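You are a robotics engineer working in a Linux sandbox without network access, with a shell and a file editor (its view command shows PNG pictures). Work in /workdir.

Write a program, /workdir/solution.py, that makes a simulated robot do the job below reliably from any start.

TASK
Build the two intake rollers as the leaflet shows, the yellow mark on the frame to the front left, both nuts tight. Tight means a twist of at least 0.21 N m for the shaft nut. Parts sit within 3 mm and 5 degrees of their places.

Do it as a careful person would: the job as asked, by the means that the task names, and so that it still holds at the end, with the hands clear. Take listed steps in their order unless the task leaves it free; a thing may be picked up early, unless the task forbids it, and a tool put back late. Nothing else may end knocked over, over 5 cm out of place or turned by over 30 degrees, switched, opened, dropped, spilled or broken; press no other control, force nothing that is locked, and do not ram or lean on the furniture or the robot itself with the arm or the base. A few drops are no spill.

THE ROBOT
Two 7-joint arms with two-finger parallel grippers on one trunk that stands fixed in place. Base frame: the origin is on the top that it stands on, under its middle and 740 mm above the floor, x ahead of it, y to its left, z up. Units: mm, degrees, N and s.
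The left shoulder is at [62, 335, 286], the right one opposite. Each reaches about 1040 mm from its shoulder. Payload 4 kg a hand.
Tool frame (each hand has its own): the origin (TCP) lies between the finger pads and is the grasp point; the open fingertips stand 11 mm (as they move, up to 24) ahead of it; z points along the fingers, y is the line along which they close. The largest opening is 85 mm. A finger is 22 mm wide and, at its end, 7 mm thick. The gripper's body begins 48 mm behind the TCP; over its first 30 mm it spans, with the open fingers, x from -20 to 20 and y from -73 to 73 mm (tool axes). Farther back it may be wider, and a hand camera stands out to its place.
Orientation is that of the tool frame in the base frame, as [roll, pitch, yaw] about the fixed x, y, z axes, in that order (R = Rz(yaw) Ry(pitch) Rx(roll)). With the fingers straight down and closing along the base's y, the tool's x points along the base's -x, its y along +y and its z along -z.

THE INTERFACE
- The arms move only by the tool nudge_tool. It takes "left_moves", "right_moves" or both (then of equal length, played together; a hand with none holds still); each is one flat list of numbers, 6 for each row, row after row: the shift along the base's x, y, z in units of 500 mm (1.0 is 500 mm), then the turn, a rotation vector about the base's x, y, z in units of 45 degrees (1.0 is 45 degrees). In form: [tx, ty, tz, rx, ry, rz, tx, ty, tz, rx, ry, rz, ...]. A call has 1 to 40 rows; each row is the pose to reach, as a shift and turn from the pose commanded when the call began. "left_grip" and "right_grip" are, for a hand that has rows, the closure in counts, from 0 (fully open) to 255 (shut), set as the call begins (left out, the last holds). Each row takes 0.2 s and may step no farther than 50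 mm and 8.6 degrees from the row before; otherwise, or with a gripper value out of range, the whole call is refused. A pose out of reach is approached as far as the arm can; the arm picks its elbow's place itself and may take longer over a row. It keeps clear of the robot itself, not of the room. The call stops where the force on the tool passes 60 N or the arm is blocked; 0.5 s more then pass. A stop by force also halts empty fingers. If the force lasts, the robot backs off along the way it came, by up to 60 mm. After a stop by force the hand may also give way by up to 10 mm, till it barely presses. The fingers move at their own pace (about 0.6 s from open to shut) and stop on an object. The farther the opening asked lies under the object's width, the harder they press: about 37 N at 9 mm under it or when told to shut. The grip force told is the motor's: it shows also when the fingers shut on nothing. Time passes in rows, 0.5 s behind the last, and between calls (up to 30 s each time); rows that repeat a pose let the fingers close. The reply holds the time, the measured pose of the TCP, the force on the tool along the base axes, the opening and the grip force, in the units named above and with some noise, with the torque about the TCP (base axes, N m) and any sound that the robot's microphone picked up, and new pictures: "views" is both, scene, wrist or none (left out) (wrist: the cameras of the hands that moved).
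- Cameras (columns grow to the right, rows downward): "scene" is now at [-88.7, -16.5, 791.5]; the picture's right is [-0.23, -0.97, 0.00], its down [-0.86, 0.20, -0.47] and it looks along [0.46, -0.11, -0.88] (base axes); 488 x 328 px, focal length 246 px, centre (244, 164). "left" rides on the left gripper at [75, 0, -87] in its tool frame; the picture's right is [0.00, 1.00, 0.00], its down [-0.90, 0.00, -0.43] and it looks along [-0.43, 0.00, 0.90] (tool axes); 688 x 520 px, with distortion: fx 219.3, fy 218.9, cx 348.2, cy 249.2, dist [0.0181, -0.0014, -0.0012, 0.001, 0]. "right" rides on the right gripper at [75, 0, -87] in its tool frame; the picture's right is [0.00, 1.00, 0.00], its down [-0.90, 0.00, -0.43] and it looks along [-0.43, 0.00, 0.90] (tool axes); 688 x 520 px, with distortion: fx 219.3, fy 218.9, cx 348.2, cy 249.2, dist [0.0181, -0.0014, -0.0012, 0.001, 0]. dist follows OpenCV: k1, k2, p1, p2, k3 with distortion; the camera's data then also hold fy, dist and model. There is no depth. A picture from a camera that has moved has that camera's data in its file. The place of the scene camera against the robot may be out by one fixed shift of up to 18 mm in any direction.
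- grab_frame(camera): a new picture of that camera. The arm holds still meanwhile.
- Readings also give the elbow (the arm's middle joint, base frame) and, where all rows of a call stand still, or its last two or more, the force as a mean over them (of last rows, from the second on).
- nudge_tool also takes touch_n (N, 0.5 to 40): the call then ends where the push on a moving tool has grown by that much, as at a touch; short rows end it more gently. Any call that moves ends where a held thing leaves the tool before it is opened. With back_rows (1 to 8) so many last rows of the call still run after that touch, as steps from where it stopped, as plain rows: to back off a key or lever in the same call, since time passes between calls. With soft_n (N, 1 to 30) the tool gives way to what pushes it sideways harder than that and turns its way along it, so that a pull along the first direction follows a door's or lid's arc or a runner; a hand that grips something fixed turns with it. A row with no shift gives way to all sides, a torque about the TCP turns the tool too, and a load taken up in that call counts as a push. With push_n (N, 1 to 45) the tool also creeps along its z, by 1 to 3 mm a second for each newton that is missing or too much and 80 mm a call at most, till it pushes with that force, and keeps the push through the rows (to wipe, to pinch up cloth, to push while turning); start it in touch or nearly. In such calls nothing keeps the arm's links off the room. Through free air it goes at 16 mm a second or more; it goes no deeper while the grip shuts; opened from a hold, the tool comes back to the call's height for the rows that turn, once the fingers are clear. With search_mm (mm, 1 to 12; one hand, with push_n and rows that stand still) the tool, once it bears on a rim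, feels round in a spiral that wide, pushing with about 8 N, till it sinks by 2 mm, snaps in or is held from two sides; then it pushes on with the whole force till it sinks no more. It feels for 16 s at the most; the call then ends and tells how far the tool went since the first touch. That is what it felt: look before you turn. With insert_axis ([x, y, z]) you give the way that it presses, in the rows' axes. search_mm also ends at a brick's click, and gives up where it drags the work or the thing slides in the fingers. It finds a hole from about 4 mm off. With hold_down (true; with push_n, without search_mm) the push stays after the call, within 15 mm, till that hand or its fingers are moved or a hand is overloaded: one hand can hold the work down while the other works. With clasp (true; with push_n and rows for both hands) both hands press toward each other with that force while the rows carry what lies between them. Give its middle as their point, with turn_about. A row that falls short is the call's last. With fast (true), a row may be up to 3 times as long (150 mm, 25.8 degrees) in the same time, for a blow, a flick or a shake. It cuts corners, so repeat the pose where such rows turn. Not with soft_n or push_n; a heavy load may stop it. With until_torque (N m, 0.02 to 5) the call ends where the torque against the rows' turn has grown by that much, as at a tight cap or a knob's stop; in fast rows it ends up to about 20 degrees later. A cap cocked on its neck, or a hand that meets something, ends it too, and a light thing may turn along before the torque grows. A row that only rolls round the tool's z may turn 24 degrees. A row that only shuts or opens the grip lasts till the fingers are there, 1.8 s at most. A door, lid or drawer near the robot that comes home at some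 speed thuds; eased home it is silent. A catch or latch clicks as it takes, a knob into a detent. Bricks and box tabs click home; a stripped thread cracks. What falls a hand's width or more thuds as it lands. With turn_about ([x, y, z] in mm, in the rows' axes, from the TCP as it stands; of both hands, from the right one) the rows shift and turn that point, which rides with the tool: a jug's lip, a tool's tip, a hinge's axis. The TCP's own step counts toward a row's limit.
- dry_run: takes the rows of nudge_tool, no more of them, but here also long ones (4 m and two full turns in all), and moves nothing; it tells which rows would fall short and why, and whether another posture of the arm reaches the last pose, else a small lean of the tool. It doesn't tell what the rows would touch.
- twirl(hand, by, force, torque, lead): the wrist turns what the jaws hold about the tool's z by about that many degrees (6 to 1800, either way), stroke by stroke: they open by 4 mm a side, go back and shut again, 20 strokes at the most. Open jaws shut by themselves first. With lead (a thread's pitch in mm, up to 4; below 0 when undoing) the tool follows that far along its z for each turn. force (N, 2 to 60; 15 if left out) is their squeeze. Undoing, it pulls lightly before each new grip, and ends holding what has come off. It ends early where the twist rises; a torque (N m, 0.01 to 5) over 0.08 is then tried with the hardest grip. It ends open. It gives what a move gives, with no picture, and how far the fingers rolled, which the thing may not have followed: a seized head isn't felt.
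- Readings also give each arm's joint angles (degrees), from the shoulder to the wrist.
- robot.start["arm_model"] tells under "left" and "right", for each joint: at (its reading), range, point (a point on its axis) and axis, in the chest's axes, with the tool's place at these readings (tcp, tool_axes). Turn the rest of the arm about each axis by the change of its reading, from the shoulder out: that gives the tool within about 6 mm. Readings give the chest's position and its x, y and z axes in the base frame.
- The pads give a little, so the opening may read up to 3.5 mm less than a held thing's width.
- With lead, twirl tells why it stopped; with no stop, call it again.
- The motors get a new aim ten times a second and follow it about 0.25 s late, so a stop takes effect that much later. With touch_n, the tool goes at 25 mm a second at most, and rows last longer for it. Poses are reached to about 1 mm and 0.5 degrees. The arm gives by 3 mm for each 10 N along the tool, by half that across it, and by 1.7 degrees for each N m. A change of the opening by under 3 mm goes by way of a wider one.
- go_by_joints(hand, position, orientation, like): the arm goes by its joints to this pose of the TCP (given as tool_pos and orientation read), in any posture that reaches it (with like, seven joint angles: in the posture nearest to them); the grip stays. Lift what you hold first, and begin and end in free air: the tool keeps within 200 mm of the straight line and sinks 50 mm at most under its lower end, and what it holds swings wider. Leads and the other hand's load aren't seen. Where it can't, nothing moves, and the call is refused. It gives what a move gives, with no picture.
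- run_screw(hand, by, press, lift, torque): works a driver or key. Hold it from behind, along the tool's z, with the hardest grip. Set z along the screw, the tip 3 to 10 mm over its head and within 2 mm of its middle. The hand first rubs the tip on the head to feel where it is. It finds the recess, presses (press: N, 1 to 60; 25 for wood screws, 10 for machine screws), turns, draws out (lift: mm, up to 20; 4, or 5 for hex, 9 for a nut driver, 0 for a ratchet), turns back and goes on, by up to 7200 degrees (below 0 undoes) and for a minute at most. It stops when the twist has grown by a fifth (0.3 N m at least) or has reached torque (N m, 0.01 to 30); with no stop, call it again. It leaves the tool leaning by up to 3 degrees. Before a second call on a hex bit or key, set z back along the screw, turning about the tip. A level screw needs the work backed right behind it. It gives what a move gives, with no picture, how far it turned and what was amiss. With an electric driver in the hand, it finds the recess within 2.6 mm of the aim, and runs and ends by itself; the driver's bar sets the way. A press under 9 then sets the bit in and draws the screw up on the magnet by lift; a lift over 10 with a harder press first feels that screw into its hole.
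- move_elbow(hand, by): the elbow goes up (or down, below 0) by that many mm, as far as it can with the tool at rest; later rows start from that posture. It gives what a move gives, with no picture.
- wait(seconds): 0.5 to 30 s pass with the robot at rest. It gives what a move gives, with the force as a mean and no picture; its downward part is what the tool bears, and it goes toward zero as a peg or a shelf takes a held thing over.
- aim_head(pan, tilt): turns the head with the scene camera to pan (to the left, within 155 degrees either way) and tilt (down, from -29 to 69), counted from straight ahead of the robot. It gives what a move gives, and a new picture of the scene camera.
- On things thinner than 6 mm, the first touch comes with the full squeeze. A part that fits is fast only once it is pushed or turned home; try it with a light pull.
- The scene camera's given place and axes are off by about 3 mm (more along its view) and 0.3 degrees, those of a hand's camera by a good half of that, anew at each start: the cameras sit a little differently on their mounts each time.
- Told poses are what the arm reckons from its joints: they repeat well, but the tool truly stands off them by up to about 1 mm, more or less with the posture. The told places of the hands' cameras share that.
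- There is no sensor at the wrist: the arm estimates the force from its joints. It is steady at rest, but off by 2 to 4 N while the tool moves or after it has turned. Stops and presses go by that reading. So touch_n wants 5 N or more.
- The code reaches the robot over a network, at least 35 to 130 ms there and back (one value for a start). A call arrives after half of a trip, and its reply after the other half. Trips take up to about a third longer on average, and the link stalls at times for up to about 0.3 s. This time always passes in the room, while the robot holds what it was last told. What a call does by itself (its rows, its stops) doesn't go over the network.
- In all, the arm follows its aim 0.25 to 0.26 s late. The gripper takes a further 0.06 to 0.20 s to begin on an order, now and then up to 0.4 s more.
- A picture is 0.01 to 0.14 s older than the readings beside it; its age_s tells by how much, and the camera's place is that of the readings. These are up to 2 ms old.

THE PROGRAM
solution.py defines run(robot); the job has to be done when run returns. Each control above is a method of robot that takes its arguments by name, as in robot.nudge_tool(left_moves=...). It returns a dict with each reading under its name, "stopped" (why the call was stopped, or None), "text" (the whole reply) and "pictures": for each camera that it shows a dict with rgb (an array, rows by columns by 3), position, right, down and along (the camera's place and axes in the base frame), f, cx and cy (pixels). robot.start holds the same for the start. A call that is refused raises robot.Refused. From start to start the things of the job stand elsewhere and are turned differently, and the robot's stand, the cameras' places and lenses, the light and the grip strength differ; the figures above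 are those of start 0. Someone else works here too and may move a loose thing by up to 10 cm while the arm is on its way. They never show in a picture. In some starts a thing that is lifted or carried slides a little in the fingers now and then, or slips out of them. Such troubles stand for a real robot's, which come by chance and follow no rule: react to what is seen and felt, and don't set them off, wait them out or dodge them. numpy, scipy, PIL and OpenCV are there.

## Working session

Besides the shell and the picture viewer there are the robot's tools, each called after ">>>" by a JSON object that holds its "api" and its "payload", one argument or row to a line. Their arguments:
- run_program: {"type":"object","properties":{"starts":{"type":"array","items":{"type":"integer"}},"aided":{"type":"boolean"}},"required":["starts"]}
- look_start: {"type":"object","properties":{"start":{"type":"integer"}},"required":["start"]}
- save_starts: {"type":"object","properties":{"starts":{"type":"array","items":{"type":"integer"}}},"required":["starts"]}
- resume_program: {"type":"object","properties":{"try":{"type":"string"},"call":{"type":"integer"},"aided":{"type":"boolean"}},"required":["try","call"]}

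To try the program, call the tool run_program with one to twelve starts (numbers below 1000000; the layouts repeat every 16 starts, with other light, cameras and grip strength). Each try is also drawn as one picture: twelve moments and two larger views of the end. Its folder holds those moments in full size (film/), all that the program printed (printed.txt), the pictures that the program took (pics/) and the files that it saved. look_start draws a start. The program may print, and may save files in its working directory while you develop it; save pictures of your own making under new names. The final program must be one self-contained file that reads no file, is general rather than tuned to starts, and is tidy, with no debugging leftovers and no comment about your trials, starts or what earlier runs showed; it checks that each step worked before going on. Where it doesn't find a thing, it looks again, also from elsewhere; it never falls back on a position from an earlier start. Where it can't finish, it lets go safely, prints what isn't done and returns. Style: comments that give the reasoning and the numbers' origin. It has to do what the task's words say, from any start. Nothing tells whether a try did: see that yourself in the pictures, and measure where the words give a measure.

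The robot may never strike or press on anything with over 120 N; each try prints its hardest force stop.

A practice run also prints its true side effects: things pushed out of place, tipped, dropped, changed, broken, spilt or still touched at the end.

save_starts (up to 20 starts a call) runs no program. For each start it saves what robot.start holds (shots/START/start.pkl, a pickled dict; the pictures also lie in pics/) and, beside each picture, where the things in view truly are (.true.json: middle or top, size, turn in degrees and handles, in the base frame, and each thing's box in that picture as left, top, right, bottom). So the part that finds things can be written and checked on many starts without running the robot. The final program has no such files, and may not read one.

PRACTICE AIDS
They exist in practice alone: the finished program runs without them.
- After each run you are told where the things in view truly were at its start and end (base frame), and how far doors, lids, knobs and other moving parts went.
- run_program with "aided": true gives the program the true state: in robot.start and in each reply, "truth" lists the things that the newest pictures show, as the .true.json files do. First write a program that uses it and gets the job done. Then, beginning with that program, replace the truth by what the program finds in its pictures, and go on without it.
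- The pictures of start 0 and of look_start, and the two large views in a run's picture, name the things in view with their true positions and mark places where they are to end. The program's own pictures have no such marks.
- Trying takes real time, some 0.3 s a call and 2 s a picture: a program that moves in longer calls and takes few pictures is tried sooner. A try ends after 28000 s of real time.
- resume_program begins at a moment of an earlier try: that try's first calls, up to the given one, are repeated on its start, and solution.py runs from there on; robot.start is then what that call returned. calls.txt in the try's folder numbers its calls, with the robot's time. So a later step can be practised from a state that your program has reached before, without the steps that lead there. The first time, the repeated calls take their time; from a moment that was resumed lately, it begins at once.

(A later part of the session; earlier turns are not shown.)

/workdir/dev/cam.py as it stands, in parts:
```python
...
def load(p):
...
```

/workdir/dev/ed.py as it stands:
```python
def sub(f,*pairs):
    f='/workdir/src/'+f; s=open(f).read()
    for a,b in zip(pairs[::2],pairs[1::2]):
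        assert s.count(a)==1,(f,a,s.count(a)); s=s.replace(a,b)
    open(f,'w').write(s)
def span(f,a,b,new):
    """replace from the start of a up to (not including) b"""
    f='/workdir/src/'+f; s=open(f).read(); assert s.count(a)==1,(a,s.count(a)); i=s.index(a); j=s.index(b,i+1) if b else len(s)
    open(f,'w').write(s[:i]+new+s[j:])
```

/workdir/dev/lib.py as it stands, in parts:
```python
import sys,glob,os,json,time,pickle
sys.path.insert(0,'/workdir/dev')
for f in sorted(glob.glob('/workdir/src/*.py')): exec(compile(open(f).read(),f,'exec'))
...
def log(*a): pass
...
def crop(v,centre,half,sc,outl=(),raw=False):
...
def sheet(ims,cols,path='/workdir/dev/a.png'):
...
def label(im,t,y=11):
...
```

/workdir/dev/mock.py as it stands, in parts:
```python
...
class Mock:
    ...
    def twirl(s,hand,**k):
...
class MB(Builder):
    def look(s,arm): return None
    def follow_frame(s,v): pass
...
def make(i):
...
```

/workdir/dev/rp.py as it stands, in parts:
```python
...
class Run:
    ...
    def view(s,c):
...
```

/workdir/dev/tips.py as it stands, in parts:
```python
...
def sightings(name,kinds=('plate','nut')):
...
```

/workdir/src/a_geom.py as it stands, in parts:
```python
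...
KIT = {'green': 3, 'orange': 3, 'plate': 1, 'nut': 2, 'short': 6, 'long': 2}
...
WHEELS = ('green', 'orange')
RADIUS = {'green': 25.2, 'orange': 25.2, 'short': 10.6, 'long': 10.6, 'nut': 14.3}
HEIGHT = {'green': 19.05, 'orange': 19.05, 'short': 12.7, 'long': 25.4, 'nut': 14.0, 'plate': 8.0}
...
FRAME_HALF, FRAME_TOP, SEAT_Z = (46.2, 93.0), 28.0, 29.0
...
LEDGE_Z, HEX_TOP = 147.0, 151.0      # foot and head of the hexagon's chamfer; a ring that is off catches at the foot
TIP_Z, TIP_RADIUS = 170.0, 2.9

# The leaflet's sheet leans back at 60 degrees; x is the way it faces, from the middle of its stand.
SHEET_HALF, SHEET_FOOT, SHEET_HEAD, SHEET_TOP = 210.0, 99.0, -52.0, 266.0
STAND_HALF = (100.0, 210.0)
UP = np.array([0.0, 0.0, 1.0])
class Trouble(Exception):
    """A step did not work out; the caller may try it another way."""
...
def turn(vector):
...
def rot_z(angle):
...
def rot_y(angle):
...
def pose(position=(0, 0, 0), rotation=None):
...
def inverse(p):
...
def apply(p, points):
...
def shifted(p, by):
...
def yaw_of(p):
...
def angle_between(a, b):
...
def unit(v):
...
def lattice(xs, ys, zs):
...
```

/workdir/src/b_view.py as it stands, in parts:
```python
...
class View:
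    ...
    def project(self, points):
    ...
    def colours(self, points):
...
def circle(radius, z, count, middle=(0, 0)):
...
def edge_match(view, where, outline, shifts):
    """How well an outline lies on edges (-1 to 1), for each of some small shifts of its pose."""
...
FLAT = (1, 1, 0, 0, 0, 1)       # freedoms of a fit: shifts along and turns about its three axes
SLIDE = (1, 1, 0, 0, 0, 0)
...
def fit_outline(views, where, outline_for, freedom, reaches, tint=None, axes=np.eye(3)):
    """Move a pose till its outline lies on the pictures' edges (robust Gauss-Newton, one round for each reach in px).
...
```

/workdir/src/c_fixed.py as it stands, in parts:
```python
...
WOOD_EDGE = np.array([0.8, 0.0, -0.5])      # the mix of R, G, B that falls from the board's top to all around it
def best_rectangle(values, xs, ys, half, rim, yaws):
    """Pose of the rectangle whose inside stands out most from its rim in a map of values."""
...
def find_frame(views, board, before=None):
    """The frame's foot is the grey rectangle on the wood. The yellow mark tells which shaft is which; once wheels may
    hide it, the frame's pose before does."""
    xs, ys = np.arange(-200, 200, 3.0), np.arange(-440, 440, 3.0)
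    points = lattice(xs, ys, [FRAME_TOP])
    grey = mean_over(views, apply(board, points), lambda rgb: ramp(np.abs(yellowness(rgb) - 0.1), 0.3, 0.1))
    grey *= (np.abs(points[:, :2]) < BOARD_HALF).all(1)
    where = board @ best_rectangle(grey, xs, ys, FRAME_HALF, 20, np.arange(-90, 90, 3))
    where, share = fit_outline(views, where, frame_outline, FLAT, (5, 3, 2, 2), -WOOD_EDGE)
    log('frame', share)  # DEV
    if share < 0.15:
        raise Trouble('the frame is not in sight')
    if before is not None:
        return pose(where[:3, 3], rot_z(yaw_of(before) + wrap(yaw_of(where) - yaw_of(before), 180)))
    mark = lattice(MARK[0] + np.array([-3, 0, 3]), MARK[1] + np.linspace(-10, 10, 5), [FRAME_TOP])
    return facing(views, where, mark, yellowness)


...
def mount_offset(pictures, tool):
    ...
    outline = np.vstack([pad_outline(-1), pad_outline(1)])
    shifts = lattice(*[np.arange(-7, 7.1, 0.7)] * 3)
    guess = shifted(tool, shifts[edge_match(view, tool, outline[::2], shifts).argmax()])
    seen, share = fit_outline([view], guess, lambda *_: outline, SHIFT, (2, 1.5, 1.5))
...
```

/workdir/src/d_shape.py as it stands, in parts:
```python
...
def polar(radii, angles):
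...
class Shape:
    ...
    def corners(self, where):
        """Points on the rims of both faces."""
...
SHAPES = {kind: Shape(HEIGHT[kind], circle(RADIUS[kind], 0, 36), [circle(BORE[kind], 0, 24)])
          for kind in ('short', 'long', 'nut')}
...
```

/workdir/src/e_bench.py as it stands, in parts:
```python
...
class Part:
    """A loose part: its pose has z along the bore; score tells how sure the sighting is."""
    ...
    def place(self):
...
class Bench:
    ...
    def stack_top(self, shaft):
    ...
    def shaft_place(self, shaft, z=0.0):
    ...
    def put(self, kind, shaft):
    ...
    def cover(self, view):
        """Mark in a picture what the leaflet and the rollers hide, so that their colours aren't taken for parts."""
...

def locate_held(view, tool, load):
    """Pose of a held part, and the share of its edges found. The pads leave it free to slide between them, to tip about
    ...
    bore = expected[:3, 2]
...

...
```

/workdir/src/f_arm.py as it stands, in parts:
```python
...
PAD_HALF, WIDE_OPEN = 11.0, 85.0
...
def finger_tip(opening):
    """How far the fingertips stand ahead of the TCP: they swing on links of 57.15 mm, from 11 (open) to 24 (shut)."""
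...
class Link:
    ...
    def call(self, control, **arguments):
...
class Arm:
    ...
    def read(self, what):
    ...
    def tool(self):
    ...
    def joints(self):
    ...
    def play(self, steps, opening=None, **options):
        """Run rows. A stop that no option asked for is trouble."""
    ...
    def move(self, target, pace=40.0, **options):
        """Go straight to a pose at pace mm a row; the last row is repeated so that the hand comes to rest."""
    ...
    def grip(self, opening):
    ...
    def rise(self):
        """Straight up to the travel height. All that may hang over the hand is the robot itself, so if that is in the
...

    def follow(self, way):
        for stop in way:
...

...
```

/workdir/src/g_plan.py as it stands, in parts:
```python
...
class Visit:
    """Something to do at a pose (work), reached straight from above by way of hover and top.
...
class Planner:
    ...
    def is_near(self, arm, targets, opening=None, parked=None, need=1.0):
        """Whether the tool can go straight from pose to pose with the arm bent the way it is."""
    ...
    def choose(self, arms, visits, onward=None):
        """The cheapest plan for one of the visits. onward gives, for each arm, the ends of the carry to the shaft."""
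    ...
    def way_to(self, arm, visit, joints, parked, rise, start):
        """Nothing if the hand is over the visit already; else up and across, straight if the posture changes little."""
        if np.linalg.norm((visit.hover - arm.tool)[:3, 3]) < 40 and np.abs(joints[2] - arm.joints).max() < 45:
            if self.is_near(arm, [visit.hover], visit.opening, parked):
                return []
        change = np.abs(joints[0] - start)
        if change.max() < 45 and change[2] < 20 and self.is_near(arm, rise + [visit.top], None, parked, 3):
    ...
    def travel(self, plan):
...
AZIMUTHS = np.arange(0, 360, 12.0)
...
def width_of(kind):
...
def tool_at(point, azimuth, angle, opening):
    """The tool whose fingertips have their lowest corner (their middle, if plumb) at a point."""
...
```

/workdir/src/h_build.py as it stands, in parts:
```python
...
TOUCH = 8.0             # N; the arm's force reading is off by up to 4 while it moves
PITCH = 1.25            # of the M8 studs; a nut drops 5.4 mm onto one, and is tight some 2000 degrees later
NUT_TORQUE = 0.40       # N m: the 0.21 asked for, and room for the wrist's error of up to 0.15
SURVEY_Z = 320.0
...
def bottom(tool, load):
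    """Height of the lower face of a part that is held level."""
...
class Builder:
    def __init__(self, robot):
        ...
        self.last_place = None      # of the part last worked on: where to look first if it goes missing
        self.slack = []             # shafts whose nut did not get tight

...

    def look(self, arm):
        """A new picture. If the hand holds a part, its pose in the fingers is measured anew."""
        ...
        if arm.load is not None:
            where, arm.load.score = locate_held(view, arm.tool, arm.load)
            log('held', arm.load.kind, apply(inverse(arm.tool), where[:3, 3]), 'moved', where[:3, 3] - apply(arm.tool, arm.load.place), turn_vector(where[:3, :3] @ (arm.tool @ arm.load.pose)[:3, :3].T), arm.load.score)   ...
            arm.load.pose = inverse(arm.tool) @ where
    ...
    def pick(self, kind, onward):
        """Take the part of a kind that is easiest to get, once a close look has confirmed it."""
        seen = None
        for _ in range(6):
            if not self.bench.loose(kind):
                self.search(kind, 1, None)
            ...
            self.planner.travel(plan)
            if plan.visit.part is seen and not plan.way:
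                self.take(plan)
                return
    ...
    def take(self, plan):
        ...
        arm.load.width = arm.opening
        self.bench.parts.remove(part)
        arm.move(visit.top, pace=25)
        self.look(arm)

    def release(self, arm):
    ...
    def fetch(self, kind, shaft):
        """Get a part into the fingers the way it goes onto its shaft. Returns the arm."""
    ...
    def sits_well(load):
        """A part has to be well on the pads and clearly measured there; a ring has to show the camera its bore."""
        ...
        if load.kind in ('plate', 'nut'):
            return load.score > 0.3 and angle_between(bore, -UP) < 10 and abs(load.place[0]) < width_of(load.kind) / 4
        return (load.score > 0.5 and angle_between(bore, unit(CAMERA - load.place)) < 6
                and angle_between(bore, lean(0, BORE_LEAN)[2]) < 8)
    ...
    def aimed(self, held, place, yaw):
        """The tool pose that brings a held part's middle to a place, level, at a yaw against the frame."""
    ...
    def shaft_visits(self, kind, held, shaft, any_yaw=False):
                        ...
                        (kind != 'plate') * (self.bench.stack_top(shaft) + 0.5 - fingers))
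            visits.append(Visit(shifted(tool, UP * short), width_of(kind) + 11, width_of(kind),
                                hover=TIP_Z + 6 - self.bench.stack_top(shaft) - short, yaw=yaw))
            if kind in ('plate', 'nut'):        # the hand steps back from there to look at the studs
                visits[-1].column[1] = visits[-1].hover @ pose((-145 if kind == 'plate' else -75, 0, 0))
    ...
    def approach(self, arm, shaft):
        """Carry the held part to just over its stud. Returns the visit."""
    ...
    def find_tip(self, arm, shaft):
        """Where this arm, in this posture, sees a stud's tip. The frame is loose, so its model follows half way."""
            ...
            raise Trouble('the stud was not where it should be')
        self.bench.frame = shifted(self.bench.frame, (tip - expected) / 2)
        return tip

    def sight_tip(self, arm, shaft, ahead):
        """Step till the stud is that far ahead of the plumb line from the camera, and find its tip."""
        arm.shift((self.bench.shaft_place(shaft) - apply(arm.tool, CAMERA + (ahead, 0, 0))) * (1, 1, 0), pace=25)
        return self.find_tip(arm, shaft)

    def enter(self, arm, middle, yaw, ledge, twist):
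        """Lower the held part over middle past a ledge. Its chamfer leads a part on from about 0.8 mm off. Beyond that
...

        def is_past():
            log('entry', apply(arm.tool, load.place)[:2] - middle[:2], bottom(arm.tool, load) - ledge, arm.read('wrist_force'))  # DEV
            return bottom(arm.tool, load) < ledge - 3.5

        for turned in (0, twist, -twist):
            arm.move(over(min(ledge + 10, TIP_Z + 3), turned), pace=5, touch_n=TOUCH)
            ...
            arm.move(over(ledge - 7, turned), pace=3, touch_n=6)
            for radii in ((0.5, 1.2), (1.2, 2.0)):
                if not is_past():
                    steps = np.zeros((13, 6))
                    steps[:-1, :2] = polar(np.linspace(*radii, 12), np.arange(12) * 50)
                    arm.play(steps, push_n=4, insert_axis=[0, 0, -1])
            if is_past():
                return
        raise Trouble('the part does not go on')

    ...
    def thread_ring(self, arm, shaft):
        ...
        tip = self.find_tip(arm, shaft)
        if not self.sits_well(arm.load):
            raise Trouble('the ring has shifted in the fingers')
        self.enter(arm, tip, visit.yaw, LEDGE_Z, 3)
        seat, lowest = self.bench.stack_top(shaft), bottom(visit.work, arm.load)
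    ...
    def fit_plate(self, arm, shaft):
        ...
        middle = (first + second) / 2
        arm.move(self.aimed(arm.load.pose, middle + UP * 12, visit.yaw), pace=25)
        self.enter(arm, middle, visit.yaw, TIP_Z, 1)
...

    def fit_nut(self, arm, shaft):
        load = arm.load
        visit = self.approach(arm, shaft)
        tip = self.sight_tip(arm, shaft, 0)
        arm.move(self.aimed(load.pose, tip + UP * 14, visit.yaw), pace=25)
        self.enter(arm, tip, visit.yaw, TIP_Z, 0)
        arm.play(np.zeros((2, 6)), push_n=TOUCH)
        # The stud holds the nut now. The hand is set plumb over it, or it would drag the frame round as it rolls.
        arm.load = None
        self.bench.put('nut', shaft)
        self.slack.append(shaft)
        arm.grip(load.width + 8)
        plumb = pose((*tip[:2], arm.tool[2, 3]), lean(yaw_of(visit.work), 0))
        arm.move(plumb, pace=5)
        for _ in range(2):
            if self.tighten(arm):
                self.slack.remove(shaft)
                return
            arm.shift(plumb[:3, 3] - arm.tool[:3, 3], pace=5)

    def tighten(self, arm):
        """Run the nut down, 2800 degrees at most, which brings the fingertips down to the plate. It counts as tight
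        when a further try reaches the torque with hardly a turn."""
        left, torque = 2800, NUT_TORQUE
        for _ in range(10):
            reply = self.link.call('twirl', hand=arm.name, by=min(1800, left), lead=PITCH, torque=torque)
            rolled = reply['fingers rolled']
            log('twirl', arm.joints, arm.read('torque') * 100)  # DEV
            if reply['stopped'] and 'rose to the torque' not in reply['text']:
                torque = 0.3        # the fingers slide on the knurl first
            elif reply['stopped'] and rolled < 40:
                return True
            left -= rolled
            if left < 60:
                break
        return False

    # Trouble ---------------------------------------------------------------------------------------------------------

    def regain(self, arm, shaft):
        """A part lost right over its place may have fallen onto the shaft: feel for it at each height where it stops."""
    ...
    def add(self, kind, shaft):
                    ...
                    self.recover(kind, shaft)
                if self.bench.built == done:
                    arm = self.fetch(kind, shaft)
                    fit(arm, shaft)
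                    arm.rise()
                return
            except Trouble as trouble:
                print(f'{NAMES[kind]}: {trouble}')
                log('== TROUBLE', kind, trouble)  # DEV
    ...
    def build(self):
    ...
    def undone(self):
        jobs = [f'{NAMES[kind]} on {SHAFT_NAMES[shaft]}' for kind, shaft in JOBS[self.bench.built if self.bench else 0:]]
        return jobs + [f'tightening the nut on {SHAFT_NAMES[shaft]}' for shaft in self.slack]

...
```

```bash
cd /workdir/dev; cat > /tmp/e1.py <<'E'
import sys; sys.path.insert(0,'/workdir/dev')
from ed import *
sub('c_fixed.py',"    shifts = lattice(*[np.arange(-7, 7.1, 0.7)] * 3)\n",
"    across = np.arange(-8.4, 8.5, 0.7)\n    shifts = lattice(across, across, np.arange(-18, 18.1)) @ view.axes      # it is off most along its view\n")
span('e_bench.py',"def locate_held(",None,'''def held_outline(tool, kind):
    """outline_for of a part in the fingers. Where it sinks into a pad, the edge is the pad's."""
    def outline(view, where):
        rows = SHAPES[kind].outline(view, where)
        x, y, _ = np.abs(apply(inverse(tool) @ where, rows[:, :3])).T
        return rows[(x > PAD_HALF) | (y < view.opening / 2 - 1.2)]
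    return outline


def locate_held(view, tool, load):
    """Pose of a held ring or plate, and the share of its edges found. The pads leave it free to slide between them, to
    tip about the line on which they close and to roll about its bore."""
    expected, outline = tool @ load.pose, held_outline(tool, load.kind)
    bore = expected[:3, 2]
    axes = np.c_[unit(np.cross(tool[:3, 1], bore)), tool[:3, 1], bore]
    if abs(bore @ tool[:3, 1]) > 0.7:       # held by its faces
        axes = tool[:3, :3]
    slides = lattice(np.arange(-12, 12.1, 0.8), [0], np.arange(-9, 9.1, 1.5))
    best = (-np.inf, expected)
    for tip, roll in product(range(-24, 25, 4), (-10, -5, 0, 5, 10) if load.kind in WHEELS else (0,)):
        guess = pose(expected[:3, 3], turn(axes[:, 1] * tip) @ turn(bore * roll) @ expected[:3, :3])
        score = edge_match(view, guess, outline(view, guess)[::2], slides @ axes.T)
        score -= 0.004 * (np.linalg.norm(slides, axis=1) + abs(tip) / 2)        # most likely it is where it was
        if score.max() > best[0]:
            best = (score.max(), shifted(guess, axes @ slides[score.argmax()]))
    return fit_outline([view], best[1], outline, (1, 1, 1, 0, 1, 1), (2, 1.5, 1.2, 1.2), axes=axes)


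def locate_held_nut(view, tool, load, lifted):
    """The same for a nut, which is seen at a slant and whose knurled rim tells its distance to 5 mm only. But till it
    is lifted its height is known, and from then on only its weight makes it slide."""
    expected, outline = tool @ load.pose, held_outline(tool, 'nut')
    axes = np.c_[UP if lifted else unit(np.cross(tool[:3, 1], UP)), tool[:3, 1], UP]
    slides = lattice(np.arange(-12, 12.1, 0.6), np.arange(-1, 1.1, 0.5), [0]) @ axes.T
    score = edge_match(view, expected, outline(view, expected), slides) - 0.004 * np.linalg.norm(slides, axis=1)
    return fit_outline([view], shifted(expected, slides[score.argmax()]), outline, SLIDE, (2, 1.5, 1.2), axes=axes)


def locate_tip(view, place):
    """The end of a stud near a place, or None. From plumb above its flat mirrors the ceiling light, so it is a bright
    disc; in some light the chamfer around it shines too. Blue is left out, which makes the plate dark."""
    tint = np.array([0.6, 0.4, 0.0])
    across = np.arange(-5.4, 5.5, 0.3)
    shifts = place + lattice(across, across, [0])
    fits = []
    for radius in TIP_RADII:
        inside, outside = (view.colours(shifts[:, None] + circle(radius + gap, 0, 20)[:, :3]) @ tint for gap in (-0.7, 0.9))
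        guess = pose(shifts[np.minimum(inside - outside, 60).mean(1).argmax()])
        fits.append(fit_outline([view], guess, lambda *_: circle(radius, 0, 24), SLIDE, (1.5, 1.2), tint))
    where, share = max(fits, key=lambda fit: fit[1])
    log('tip shares', [fit[1] for fit in fits])  # DEV
    return where[:3, 3] if share > 0.55 else None


''')
sub('a_geom.py',"TIP_Z, TIP_RADIUS = 170.0, 2.9","TIP_Z, TIP_RADII = 170.0, (2.9, 3.2, 3.5, 3.8)       # a stud's end, from its flat out to the foot of its chamfer")
E
python3 /tmp/e1.py; cat > t18.py <<'E'
from tips import *
import lib
rows=[]; ims=[]
sh=[]
lib.log=lambda *a: sh.append(a[1])
for d in sorted(glob.glob('/workdir/runs/017*')+glob.glob('/workdir/runs/020*')):
    n=os.path.basename(d)
    for R,c,kind,l in sightings(n,KIT):
        if n=='020_start18' and c>410: continue
        v=R.view(c)
        if n=='020_start18' and v.camera=='right': v.position=v.position+(np.array([-1.52,.7,10.18])-v.arm.offset)@v.axes
        e=v.b.bench.shaft_place(int(np.argmin([np.linalg.norm((v.b.bench.shaft_place(s)-v.position)[:2]) for s in (0,1)])),TIP_Z)
        t=locate_tip(v,e); s=np.array(sh[-1])
        old=None if 'None' in l else np.array(l[5:-1].split(),float)
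        rows.append(s.max())
        if t is None or old is None or s.argmax()>0 or s.max()<.75 or np.linalg.norm(t-e-old)>.25:
            print(n,c,kind,s,None if t is None else (t-e)[:2],l)
            im=crop(v,v.project(e),18,4,[] if t is None else [(v.project(t+circle(TIP_RADII[s.argmax()],0,8)[:,:3]),(255,0,0))],raw=True)
            ims.append(label(im,f'{n[9:]} #{c} {kind}'))
print(len(rows),np.percentile(rows,[0,2,10,50]))
sheet(ims[:40],8)
E
python3 t18.py
```

```text
017_start20 87 green [0.88 0.92 0.62 0.58] [-0.94 -0.52] tip [-1.0 -0.6 0.0]
017_start20 106 orange [0.76 0.88 0.66 0.67] [-0.59 -0.57] tip [-0.6 -0.9 0.0]
017_start20 164 orange [0.8  0.95 0.61 0.51] [-0.55  0.37] tip [-0.6 0.4 0.0]
017_start20 186 green [0.9  0.91 0.49 0.64] [ 0.02 -0.69] tip [0.0 -0.7 0.0]
017_start20 227 short [0.84 0.89 0.65 0.71] [ 0.09 -0.11] tip [0.1 -0.2 0.0]
017_start20 247 green [0.82 0.97 0.6  0.41] [-0.63  0.13] tip [-0.6 0.1 0.0]
017_start20 266 orange [0.89 0.93 0.52 0.62] [-0.21  0.11] tip [-0.2 0.1 0.0]
017_start21 160 green [0.79 0.96 0.65 0.43] [-0.35 -0.08] tip [-0.4 0.1 0.0]
017_start21 180 orange [0.77 0.97 0.67 0.57] [-0.46  0.33] tip [-0.6 0.4 0.0]
017_start21 240 orange [0.83 0.95 0.56 0.4 ] [-0.31  0.38] tip [-0.4 0.5 0.0]
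017_start21 260 green [0.71 0.99 0.7  0.4 ] [0.31 0.5 ] tip [0.1 0.5 0.0]
017_start21 279 short [0.82 0.95 0.64 0.52] [ 0.79 -0.15] tip [0.7 0.0 0.0]
017_start21 298 short [0.75 0.98 0.71 0.45] [0.34 0.12] tip [0.1 0.1 0.0]
017_start21 382 orange [0.89 0.94 0.57 0.42] [-0.23  0.49] tip [-0.2 0.5 0.0]
017_start21 403 short [0.8  0.94 0.62 0.56] [-1.31 -0.52] tip [-1.4 -0.7 0.0]
017_start21 417 short [0.83 0.68 0.51 0.4 ] [-1.22 -0.31] tip [-0.5 0.0 0.0]
017_start23 29 long [0.88 0.92 0.57 0.67] [ 0.13 -0.12] tip [0.2 -0.1 0.0]
017_start23 48 short [0.84 0.96 0.61 0.5 ] [ 0.72 -0.24] tip [0.6 -0.3 0.0]
017_start23 67 green [0.82 0.95 0.64 0.54] [-0.05  0.22] tip [-0.2 0.2 0.0]
017_start23 86 orange [0.89 0.94 0.59 0.62] [ 0.76 -0.21] tip [0.7 -0.2 0.0]
017_start23 131 short [0.86 0.95 0.59 0.6 ] [0.85 0.09] tip [0.9 0.1 0.0]
017_start23 151 orange [0.86 0.93 0.6  0.56] [ 0.59 -0.91] tip [0.7 -0.9 0.0]
017_start23 171 green [0.79 0.97 0.66 0.46] [-0.01  0.27] tip [-0.2 0.4 0.0]
017_start23 230 green [0.83 0.96 0.6  0.45] [-0.47  0.15] tip [-0.4 0.1 0.0]
017_start23 251 orange [0.85 0.96 0.58 0.4 ] [-0.45  0.23] tip [-0.5 0.2 0.0]
017_start24 29 long [0.82 0.97 0.64 0.61] [0.61 0.62] tip [0.5 0.6 0.0]
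017_start24 67 green [0.75 0.93 0.65 0.48] [ 0.49 -0.13] tip [0.5 -0.4 0.0]
017_start24 86 orange [0.83 0.95 0.61 0.44] [-0.43  0.07] tip [-0.4 0.1 0.0]
017_start24 105 short [0.84 0.98 0.63 0.51] [ 0.48 -0.08] tip [0.5 -0.1 0.0]
017_start24 144 orange [0.85 0.93 0.55 0.46] [-0.26 -0.3 ] tip [-0.2 -0.5 0.0]
017_start24 185 short [0.88 0.93 0.55 0.51] [1.69 1.14] tip [1.7 1.1 0.0]
017_start25 83 green [0.87 0.87 0.58 0.68] [ 0.8  -0.13] tip [0.6 -0.2 0.0]
017_start25 103 orange [0.86 0.9  0.55 0.71] [-0.02  0.23] tip [-0.2 0.3 0.0]
017_start25 123 short [0.86 0.94 0.56 0.55] [-1.03 -0.08] tip [-1.0 -0.1 0.0]
017_start25 143 short [0.85 0.94 0.57 0.4 ] [0.24 1.07] tip [0.3 1.2 0.0]
017_start25 162 orange [0.77 0.97 0.66 0.44] [-0.04  0.31] tip [-0.0 0.1 0.0]
017_start25 181 green [0.81 0.94 0.62 0.44] [-0.46  0.71] tip [-0.6 0.8 0.0]
017_start25 213 short [0.9  0.91 0.47 0.65] [ 1.25 -1.14] tip [1.2 -1.2 0.0]
017_start26 35 long [0.91 0.91 0.58 0.52] [ 1.52 -0.69] tip [1.5 -0.6 0.0]
017_start26 73 green [0.86 0.94 0.54 0.47] [ 0.32 -0.16] tip [0.2 -0.1 0.0]
017_start26 95 orange [0.86 0.94 0.52 0.39] [-0.5   0.41] tip [-0.5 0.4 0.0]
017_start26 114 short [0.81 0.92 0.56 0.41] [-0.35  0.13] tip [-0.5 0.0 0.0]
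017_start26 152 orange [0.82 0.94 0.56 0.48] [-0.   -0.04] tip [-0.0 -0.1 0.0]
017_start26 262 orange [0.85 0.9  0.59 0.48] [-0.2   0.37] tip [-0.1 0.3 0.0]
017_start26 280 orange [0.7  0.98 0.74 0.49] [ 0.22 -0.79] tip [0.1 -1.2 0.0]
017_start27 29 long [0.89 0.92 0.62 0.64] [-0.3  -0.63] tip [-0.2 -0.6 0.0]
017_start27 48 short [0.82 0.97 0.67 0.45] [-0.46  0.07] tip [-0.5 0.1 0.0]
017_start27 67 green [0.89 0.93 0.58 0.58] [ 0.41 -0.41] tip [0.4 -0.4 0.0]
017_start27 88 orange [0.87 0.91 0.57 0.52] [0.86 0.66] tip [1.0 0.7 0.0]
017_start27 145 orange [0.89 0.91 0.58 0.7 ] [ 0.23 -0.4 ] tip [0.1 -0.4 0.0]
017_start27 164 green [0.85 0.95 0.59 0.55] [0.18 0.55] tip [0.2 0.6 0.0]
017_start27 186 short [0.86 0.93 0.61 0.48] [-0.24 -0.22] tip [-0.2 -0.2 0.0]
017_start27 233 short [0.77 0.97 0.67 0.39] [-0.61  0.67] tip [-0.6 0.5 0.0]
017_start27 242 short [0.53 0.36 0.41 0.38] None tip None
017_start27 251 short [0.46 0.53 0.47 0.47] None tip None
020_start16 51 short [0.82 0.97 0.5  0.66] [0.58 0.99] tip [0.6 0.9 0.0]
020_start16 70 green [0.83 0.93 0.58 0.74] [0.11 1.33] tip [0.2 1.3 0.0]
020_start16 89 orange [0.89 0.9  0.63 0.72] [ 0.43 -0.05] tip [0.5 -0.0 0.0]
020_start16 129 short [0.8  0.96 0.68 0.47] [-0.38  0.61] tip [-0.4 0.5 0.0]
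020_start16 149 orange [0.83 0.96 0.61 0.54] [0.7 0.3] tip [0.7 0.3 0.0]
020_start16 168 green [0.84 0.91 0.57 0.62] [0.53 0.11] tip [0.6 0.1 0.0]
020_start16 189 short [0.89 0.91 0.54 0.52] [-0.83  0.53] tip [-0.8 0.4 0.0]
020_start16 208 short [0.86 0.94 0.6  0.38] [-1.14  0.77] tip [-0.7 0.6 0.0]
020_start16 247 green [0.87 0.95 0.58 0.61] [-0.25 -0.34] tip [-0.3 -0.3 0.0]
020_start16 269 orange [0.83 0.98 0.61 0.43] [-0.47 -0.65] tip [-0.5 -0.7 0.0]
020_start16 311 short [0.87 0.92 0.62 0.73] [1.18 1.05] tip [1.2 1.1 0.0]
020_start16 369 plate [0.7  0.84 0.46 0.45] [-1.23 -0.58] tip [-1.0 -0.7 0.0]
020_start16 371 plate [0.76 0.87 0.43 0.57] [-0.46 -0.86] tip [-0.0 -0.5 0.0]
020_start16 393 nut [0.81 0.84 0.54 0.41] [-0.1   0.11] tip [-0.0 0.1 0.0]
020_start17 29 long [0.83 0.93 0.65 0.5 ] [ 1.   -0.64] tip [1.0 -0.8 0.0]
020_start17 67 green [0.82 0.94 0.6  0.45] [-0.05 -0.44] tip [-0.1 -0.5 0.0]
020_start17 86 orange [0.88 0.89 0.53 0.66] [0.52 0.39] tip [0.5 0.3 0.0]
020_start17 330 plate [0.57 0.93 0.5  0.44] [0.25 0.34] tip [0.2 0.7 0.0]
020_start17 332 plate [0.65 0.89 0.48 0.3 ] [0.49 0.45] tip [0.4 0.4 0.0]
020_start17 356 nut [0.46 0.51 0.78 0.59] [-0.9  -0.88] tip None
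020_start17 402 nut [0.94 0.62 0.79 0.73] [-3.82 -1.06] tip [-3.6 -0.8 0.0]
020_start18 30 long [0.9  0.43 0.52 0.76] [-0.97 -1.69] tip [-0.1 -4.4 0.0]
020_start18 52 short [0.89 0.93 0.53 0.7 ] [-1.58  1.94] tip [-1.6 2.0 0.0]
020_start18 72 green [0.82 0.94 0.6  0.55] [ 0.16 -0.12] tip [2.0 -2.6 0.0]
020_start18 93 orange [0.92 0.77 0.51 0.73] [-0.7   1.18] tip [0.8 -1.2 0.0]
020_start18 133 short [0.88 0.91 0.57 0.64] [-1.23  1.38] tip [-1.1 1.4 0.0]
020_start18 153 orange [0.59 0.97 0.84 0.43] [-0.77 -0.09] tip [-1.2 -0.0 0.0]
020_start18 176 green [0.74 0.98 0.59 0.52] [-0.43  0.24] tip [-3.1 1.1 0.0]
020_start18 195 short [0.97 0.77 0.47 0.64] [ 0.81 -0.3 ] tip [-1.8 0.9 0.0]
020_start18 215 short [0.88 0.66 0.43 0.62] [ 3.17 -1.15] tip [3.5 -4.0 0.0]
020_start18 292 green [0.92 0.88 0.46 0.54] [1.65 0.59] tip [2.6 -2.1 0.0]
020_start18 312 orange [0.8  0.96 0.62 0.48] [-0.38  1.86] tip [-0.6 1.8 0.0]
020_start18 348 short [0.9  0.91 0.48 0.53] [0.58 1.01] tip [2.1 -1.4 0.0]
020_start18 367 long [0.95 0.82 0.46 0.68] [-0.24  1.67] tip [1.2 -0.6 0.0]
020_start18 389 plate [0.48 0.92 0.37 0.3 ] [-1.78  1.59] tip None
020_start18 397 plate [0.51 0.95 0.42 0.3 ] [-1.71  1.69] tip None
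020_start18 406 plate [0.52 0.95 0.46 0.32] [-1.74  1.35] tip None
020_start19 29 long [0.85 0.96 0.65 0.46] [-0.3   0.08] tip [-0.2 0.1 0.0]
020_start19 67 green [0.85 0.91 0.65 0.53] [-0.12  0.46] tip [-0.0 0.2 0.0]
020_start19 87 orange [0.82 0.92 0.62 0.54] [-0.32  0.09] tip [-0.4 0.1 0.0]
020_start19 146 orange [0.74 0.97 0.68 0.5 ] [0.27 1.26] tip [0.1 1.0 0.0]
020_start19 165 green [0.83 0.94 0.62 0.38] [0.47 0.56] tip [0.3 0.7 0.0]
020_start19 226 green [0.86 0.89 0.57 0.62] [-0.25  0.02] tip [-0.2 -0.1 0.0]
020_start19 245 orange [0.87 0.93 0.54 0.6 ] [ 0.09 -0.37] tip [0.1 -0.4 0.0]
020_start19 298 long [0.86 0.93 0.64 0.7 ] [-0.15 -0.08] tip [-0.1 -0.1 0.0]
020_start19 321 plate [0.6  0.92 0.48 0.46] [1.89 0.04] tip [2.0 -0.2 0.0]
020_start19 323 plate [0.6  0.88 0.53 0.32] [2.09 0.15] tip [1.2 0.5 0.0]
020_start19 348 nut [0.45 0.55 0.77 0.49] [-1.66 -0.43] tip [-1.2 -0.0 0.0]
020_start19 373 nut [0.35 0.71 0.61 0.51] [-0.63 -0.44] tip [-0.5 -0.4 0.0]
160 [0.53 0.77 0.88 0.93]
```

View /workdir/dev/a.png

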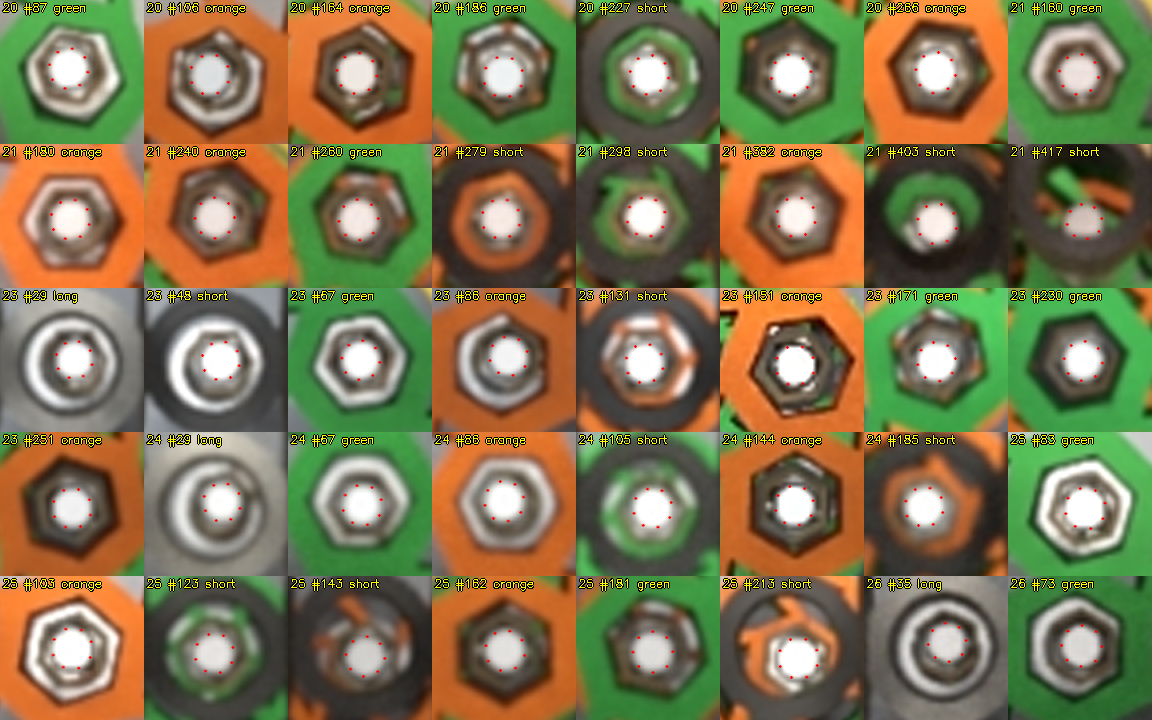

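```bash
cd /workdir/dev; cat > /tmp/e2.py <<'E'
import sys; sys.path.insert(0,'/workdir/dev')
from ed import *
sub('a_geom.py',"(2.9, 3.2, 3.5, 3.8)","(3.0, 3.2, 3.5, 3.8)")
sub('e_bench.py',"if share > 0.55 else None","if share > 0.6 else None",
"disc; in some light the chamfer around it shines too.","disc, which in dim light merges with its chamfer.")
sub('c_fixed.py','''    where = board @ best_rectangle(grey, xs, ys, FRAME_HALF, 20, np.arange(-90, 90, 3))
    where, share = fit_outline(views, where, frame_outline, FLAT, (5, 3, 2, 2), -WOOD_EDGE)
    log('frame', share)  # DEV
    if share < 0.15:
''','''    guesses = [board @ best_rectangle(grey, xs, ys, FRAME_HALF, 20, np.arange(-90, 90, 3))]
    if before is not None:
        guesses += [shifted(before, by) for by in lattice((-8, 0, 8), (-8, 0, 8), [0])]
    where, share = max((fit_outline(views, guess, frame_outline, FLAT, (5, 3, 2, 2), -WOOD_EDGE) for guess in guesses),
                       key=lambda fit: fit[1])
    log('frame', share)  # DEV
    if share < (0.15 if before is None else 0.45):      # far views of two cameras agree less well than a close one
''')
E
python3 /tmp/e2.py; cat > t19.py <<'E'
from rp import *
import lib
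lib.log=print
for n,cs in (('020_start17',(359,360,363+1,398)),('020_start18',(392,400,409)),('020_start16',(369,371,393,418))):
    R=Run(n)
    for c in cs:
        v=R.view(c)
        if n=='020_start18': v.position=v.position+(np.array([-1.52,.7,10.18])-v.arm.offset)@v.axes
        k='plate' if n=='020_start18' or c in(369,371) else 'nut'
        v.cover(SHAPES[k].corners(v.tool@pose((0,0,17),rot_z(90))@ np.diag([1.1, 1.1, 1, 1])))
        for d in (0,9):
            try: f=find_frame([v],v.b.bench.board,shifted(v.b.bench.frame,(d,-d,0))); print(n,c,(f-v.b.bench.frame)[:2,3],yaw_of(f)-yaw_of(v.b.bench.frame))
            except Trouble as e: print(n,c,e)
for n,cs in (('020_start17',(352,356,359,360,364,379,383,398,402)),('020_start17',(441,445)),('020_start16',(389,393)),('020_start16',(414,418)),('020_start19',(344,348)),('020_start19',(369,373))):
    R=Run(n); L=Part('nut',pose((0,0,20.8),rot_y(180)))
    for c in cs:
        v=R.view(c); w,s=locate_held_nut(v,v.tool,L,c!=cs[0]); L.pose=inverse(v.tool)@w; print(n,c,L.place,round(s,2))
E
python3 t19.py
```

```text
frame 0.6714797693435123
020_start17 359 [ 0.69 -2.2 ] -0.07642512321694994
frame 0.6718207758708827
020_start17 359 [ 0.69 -2.19] -0.07238915592569128
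frame 0.6629927377892447
020_start17 360 [ 0.72 -1.61] -0.028170435068702197
frame 0.6621709152812263
020_start17 360 [ 0.72 -1.68] -0.025207315028310966
frame 0.6598872492057553
020_start17 364 [-1.23 -2.34] -0.2044300998438615
frame 0.6613672625671663
020_start17 364 [-1.22 -2.34] -0.2021845800247064
frame 0.8242695033509041
020_start17 398 [-1.45 -2.74] -1.3475369376533877
frame 0.8221690110907267
020_start17 398 [-1.45 -2.74] -1.3349244789688444
frame 0.6538861126386193
020_start18 392 [-1.32 -0.25] -0.10908836608254546
frame 0.6533458347221646
020_start18 392 [-1.36 -0.24] -0.10757483971178772
frame 0.5894863631765462
020_start18 400 [-3.5  -0.15] 0.016794600328509532
frame 0.567349816068109
020_start18 400 [-1.4  -0.05] -0.0979832251511965
frame 0.6451175353012636
020_start18 409 [-1.73 -3.14] -0.9965105547862692
frame 0.560713798215114
020_start18 409 [-0.73 -3.12] -1.1250771478991624
frame 0.6255114017147523
020_start16 369 [8.54 7.47] 0.13871888875026173
frame 0.6229264053847577
020_start16 369 [ 0.59 -0.58] 0.11862204591558623
frame 0.7808945252763057
020_start16 371 [ 1.17 -0.73] -0.08146717736369169
frame 0.7801902469358326
020_start16 371 [ 1.17 -0.74] -0.07986423036533097
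frame 0.6440380186162599
020_start16 393 [-0.46 -1.75] 0.19501704766335592
frame 0.6434715230551806
020_start16 393 [-0.46 -1.74] 0.2095653495596892
frame 0.6130415655921234
020_start16 418 [0.09 2.89] 0.2944419033453798
frame 0.49291981397134876
020_start16 418 [0.85 2.18] -0.41162481428547437
020_start17 352 [ 0.67  0.04 20.8 ] 0.62
020_start17 356 [ 0.67 -0.28 20.54] 0.71
020_start17 359 [ 0.67 -0.06 22.52] 0.68
020_start17 360 [ 0.67 -0.15 22.67] 0.68
020_start17 364 [ 0.67  0.05 22.45] 0.65
020_start17 379 [ 0.67  0.01 22.44] 0.89
020_start17 383 [ 0.66 -0.17 23.42] 0.75
020_start17 398 [ 0.66 -0.02 27.61] 0.77
020_start17 402 [ 0.65 -0.13 27.77] 0.55
020_start17 441 [ 0.81  0.38 20.8 ] 0.61
020_start17 445 [ 0.81  0.38 20.8 ] 0.0
020_start16 389 [ 0.88  0.63 20.8 ] 0.67
020_start16 393 [ 0.88  0.47 20.82] 0.75
020_start16 414 [ 1.17  0.17 20.8 ] 0.62
020_start16 418 [ 1.17  0.39 20.51] 0.54
020_start19 344 [-0.03 -0.07 20.8 ] 0.62
020_start19 348 [-0.03 -0.21 21.53] 0.71
020_start19 369 [-0.15 -0.26 20.8 ] 0.5
020_start19 373 [-0.15 -0.19 21.03] 0.54
```

```bash
cd /workdir/dev; cat > /tmp/e3.py <<'E'
import sys; sys.path.insert(0,'/workdir/dev')
from ed import *
f='h_build.py'
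sub(f,"PITCH = 1.25            # of the M8 studs; a nut drops 5.4 mm onto one, and is tight some 2000 degrees later\n",
"PITCH = 1.25            # of the M8 studs; a nut drops 4 mm onto one, and is tight some 2200 degrees later\n"
"PASS_OVER = 14.0        # of plate and nut over the studs while they go sideways: room for a slide in the fingers\n",
'''    def look(self, arm):''','''    def look(self, arm, lifted=True):''',
'''            where, arm.load.score = locate_held(view, arm.tool, arm.load)
''','''            if arm.load.kind == 'nut':
                where, arm.load.score = locate_held_nut(view, arm.tool, arm.load, lifted)
            else:
                where, arm.load.score = locate_held(view, arm.tool, arm.load)
''',
'''        self.bench.parts.remove(part)
''','''        self.bench.parts.remove(part)
        if part.kind == 'nut':
            self.look(arm, lifted=False)
''',
'''            return load.score > 0.3 and angle_between(bore, -UP) < 10 and abs(load.place[0]) < width_of(load.kind) / 4
''','''            depth = finger_tip(load.width) - load.place[2] + HEIGHT[load.kind] / 2
            return load.score > 0.3 and angle_between(bore, -UP) < 10 and abs(load.place[0]) < load.width / 4 and depth > 3
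''',
'''            visits.append(Visit(shifted(tool, UP * short), width_of(kind) + 11, width_of(kind),
                                hover=TIP_Z + 6 - self.bench.stack_top(shaft) - short, yaw=yaw))
''','''            over = TIP_Z + (PASS_OVER if kind in ('plate', 'nut') else 6)
            visits.append(Visit(shifted(tool, UP * short), width_of(kind) + 11, width_of(kind),
                                hover=over - self.bench.stack_top(shaft) - short, yaw=yaw))
''',
'''        return self.find_tip(arm, shaft)

''','''        return self.find_tip(arm, shaft)

''',
'''        self.bench.frame = shifted(self.bench.frame, (tip - expected) / 2)
        return tip
''','''        self.bench.frame = shifted(self.bench.frame, (tip - expected) / 2)
        if not self.sits_well(arm.load):
            raise Trouble('the part has shifted in the fingers')
        return tip
''',
'''        if not self.sits_well(arm.load):
            raise Trouble('the ring has shifted in the fingers')
''','',
'''        def is_past():
            log('entry', apply(arm.tool, load.place)[:2] - middle[:2], bottom(arm.tool, load) - ledge, arm.read('wrist_force'))  # DEV
            return bottom(arm.tool, load) < ledge - 3.5

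''','',
'''            for radii in ((0.5, 1.2), (1.2, 2.0)):
                if not is_past():
                    steps = np.zeros((13, 6))
                    steps[:-1, :2] = polar(np.linspace(*radii, 12), np.arange(12) * 50)
                    arm.play(steps, push_n=4, insert_axis=[0, 0, -1])
            if is_past():
                return
''','''            for radii in (None, (0.5, 1.2), (1.2, 2.0)):
                if radii:
                    steps = np.zeros((13, 6))
                    steps[:-1, :2] = polar(np.linspace(*radii, 12), np.arange(12) * 50)
                    arm.play(steps, push_n=4, insert_axis=[0, 0, -1])
                if load.kind == 'nut':      # it sinks so little that a slide in the fingers has to be counted
                    self.look(arm)
                log('entry', apply(arm.tool, load.place)[:2] - middle[:2], bottom(arm.tool, load) - ledge, arm.read('wrist_force'))  # DEV
                if bottom(arm.tool, load) < ledge - (2.3 if load.kind == 'nut' else 3.5):
                    return
''',
"middle + UP * 12, visit.yaw","middle + UP * (PASS_OVER + HEIGHT['plate'] / 2), visit.yaw",
'''                if self.bench.built == done:
                    arm = self.fetch(kind, shaft)
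                    fit(arm, shaft)
                    arm.rise()
                return
''','''                if self.bench.built == done:
                    fit(self.fetch(kind, shaft), shaft)
                if kind == 'nut' and shaft not in self.tight:
                    self.tighten(shaft)
                self.planner.last.arm.rise()
                return
''',
"self.slack = []             # shafts whose nut did not get tight","self.tight = []             # shafts whose nut is tight",
"for shaft in self.slack]","for shaft in (0, 1) if shaft not in self.tight]",
'''            if plan.visit.part is seen and not plan.way:
''','''            if plan.visit.part is seen and (attempt > 2 or not plan.way):
''',
'''        seen = None
        for _ in range(6):
''','''        seen = None
        for attempt in range(7):
''')
span(f,"    def fit_nut(","    # Trouble ---",'''    def fit_nut(self, arm, shaft):
        load = arm.load
        visit = self.approach(arm, shaft)
        tip = self.sight_tip(arm, shaft, 0)
        self.bench.frame = shifted(self.bench.frame, tip - self.bench.shaft_place(shaft, TIP_Z))
        arm.move(self.aimed(load.pose, tip + UP * (PASS_OVER + HEIGHT['nut'] / 2), visit.yaw), pace=25)
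        self.enter(arm, tip, visit.yaw, TIP_Z, 0)
        arm.load = None
        self.bench.put('nut', shaft)
        arm.grip(load.width + 8)

    def tighten(self, shaft):
        """Run a nut down that sits on its stud. It counts as tight when it has made its turns and a further try reaches
        the torque with hardly a turn."""
        opening = width_of('nut') + 8
        # The fingers begin 5 mm over the plate, and follow the thread down by 3 mm in each call.
        fingertips = self.bench.shaft_place(shaft, self.bench.stack_top(shaft) - HEIGHT['nut'] + 5)
        plan = self.planner.choose(self.arms, [Visit(tool_at(fingertips, azimuth, 0, opening), opening, opening, hover=30)
                                               for azimuth in AZIMUTHS])
        self.planner.travel(plan)
        arm, rolled, torque = plan.arm, 0, NUT_TORQUE
        arm.move(plan.visit.work, pace=5, opening=opening, touch_n=TOUCH)
        for _ in range(10):
            arm.move(tool_at(fingertips, yaw_of(arm.tool), 0, opening), pace=5)     # off plumb it would drag the frame round
            reply = arm.twirl(900, torque=torque)
            rolled += reply['fingers rolled']
            if arm.opening < RADIUS['nut']:
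                self.bench.stacks[shaft].pop()
                raise Trouble('the nut has come off its stud')
            if 'rose to the torque' not in reply['text']:
                if reply['stopped'] or rolled > 3000:
                    torque = 0.3        # the fingers slide on the knurl first
            elif rolled < 1700:         # too early: it has gone on askew
                rolled -= abs(arm.twirl(-180)['fingers rolled'])
                arm.grip(opening)
            elif reply['fingers rolled'] < 40:
                self.tight.append(shaft)
                return
        raise Trouble('the nut does not get tight')

''')
sub('f_arm.py','''    def follow(self, way):''','''    def twirl(self, by, **options):
        return self.link.call('twirl', hand=self.name, by=by, lead=float(np.copysign(PITCH, by)), **options)

    def follow(self, way):''')
sub(f,"PITCH = 1.25            # of the M8 studs; a nut drops 4 mm onto one, and is tight some 2200 degrees later\n","")
sub('a_geom.py',"\n# The leaflet's sheet leans","PITCH = 1.25            # of the M8 studs; a nut drops 4 mm onto one, and is tight some 2200 degrees later\n\n# The leaflet's sheet leans")
E
python3 /tmp/e3.py; sed -i 's/def look(s,arm): return None/def look(s,arm,lifted=True): return None/; s/r\[.fingers rolled.\]=10;/s.t=getattr(s,"t",0)+1; r["fingers rolled"]=2200 if s.t%2 else 1;/' mock.py; python3 mock.py "[6]"
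```

```text
start 6
   take orange [ 151. -301.   10.] 0 left cost 14.0 5 [ 64.  59.   0.  78. 127. -49. -62.]
   take nut [734. 241.  19.] 0 left cost 14.0 0 [  8.  66.   0.  44.   0.  70. -80.]
   clock 914 swings 30 cpu 20
```

```bash
cd /workdir/dev; python3 - <<'E' 2>&1 | cut -c1-200 | awk 'NR<70'
import sys; sys.argv=['x']
from mock import *
import lib
L=[]
lib.log=lambda *a: L.append(a) if a[0]=='travel' else None
def cp(b):
    if len(L)>3: 
        for a in L: print(*a)
        print()
    L.clear()
lib.checkpoint=cp
m,b=make(6); b.build()
E
```

```text
travel left [223.96 -86.8   38.  ] cost 0.0 [0.] [1] [  91.   33.    0.   89.   35.   79. -129.] [  91.   51.    0.   97.   41.   58. -146.]
travel left [223.96 -86.8   38.  ] cost 0.0 [0.] [2, 1] [  91.   33.    0.   89.   35.   79. -129.] [  91.   51.    0.   97.   41.   58. -146.]
travel left [223.96 -86.8   38.  ] cost 0.0 [0.] [2, 1] [  91.   33.    0.   89.   35.   79. -129.] [  91.   51.    0.   97.   41.   58. -146.]
travel left [223.96 -86.8   38.  ] cost 0.0 [0.] [2, 1] [  91.   33.    0.   89.   35.   79. -129.] [  91.   51.    0.   97.   41.   58. -146.]
travel left [441.38 -43.85 144.43] cost 0.0 [0.] [1] [  65.   35.    0.   84.   41.   70. -113.] [  65.   42.    0.   90.   44.   61. -122.]

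   take orange [ 151. -301.   10.] 0 left cost 14.0 5 [ 64.  59.   0.  78. 127. -49. -62.]
travel left [682.  293.   39.6] cost 0.0 [0.] [2] [  3.  48.   0.  48.   0.  84. -63.] [  3.  57.   0.  64.   0.  59. -63.]
travel left [682.  293.   39.6] cost 0.0 [0.] [] [  3.  48.   0.  48.   0.  84. -63.] [  3.  57.   0.  64.   0.  59. -63.]
travel left [445.21 -41.64 185.25] cost 0.0 [10.] [2] [ 44.  34.   0.  74.  -0.  72. -98.] [ 44.  36.   0.  78.  -0.  66. -98.]
travel left [445.21 -41.64 185.98] cost 0.0 [8.] [] [ 44.  34.   0.  74.   0.  72. -92.] [ 44.  36.   0.  78.   0.  66. -92.]

   take nut [734. 241.  19.] 0 left cost 14.0 0 [  8.  66.   0.  44.   0.  70. -80.]
travel left [734.42 240.95  39.6 ] cost 14.0 [0.] [2] [  8.  63.   0.  40.   0.  77. -80.] [  8.  66.   0.  44.   0.  70. -80.]
travel left [734.42 240.95  39.6 ] cost 14.0 [0.] [] [  8.  63.   0.  40.   0.  77. -80.] [  8.  66.   0.  44.   0.  70. -80.]
travel left [523.06  36.08 185.25] cost 0.0 [10.] [2, 1] [ 32.  36.   0.  71.   0.  74. -95.] [ 32.  38.   0.  75.   0.  67. -95.]
travel left [523.06  36.08 185.98] cost 0.0 [8.] [] [ 32.  36.   0.  71.   0.  74. -92.] [ 32.  38.   0.  75.   0.  67. -92.]
```

```bash
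cd /workdir/dev; python3 - <<'E'
from ed import *
sub('g_plan.py','''        if np.linalg.norm((visit.hover - arm.tool)[:3, 3]) < 40 and np.abs(joints[2] - arm.joints).max() < 45:
            if self.is_near(arm, [visit.hover], visit.opening, parked):
                return []
''','''        far, bent = np.linalg.norm((visit.hover - arm.tool)[:3, 3]), np.abs(joints[2] - arm.joints).max()
        if (far < 6 and bent < 8) or (far < 40 and bent < 45 and self.is_near(arm, [visit.hover], visit.opening, parked)):
            return []
''')
E
python3 mock.py "[6]"; cd ..; python3 dev/build.py
```

```text
start 6
   take orange [ 151. -301.   10.] 0 left cost 14.0 5 [ 64.  59.   0.  78. 127. -49. -62.]
   take nut [734. 241.  19.] 0 left cost 14.0 0 [  8.  66.   0.  44.   0.  70. -80.]
   clock 902 swings 27 cpu 19
2056 lines
```

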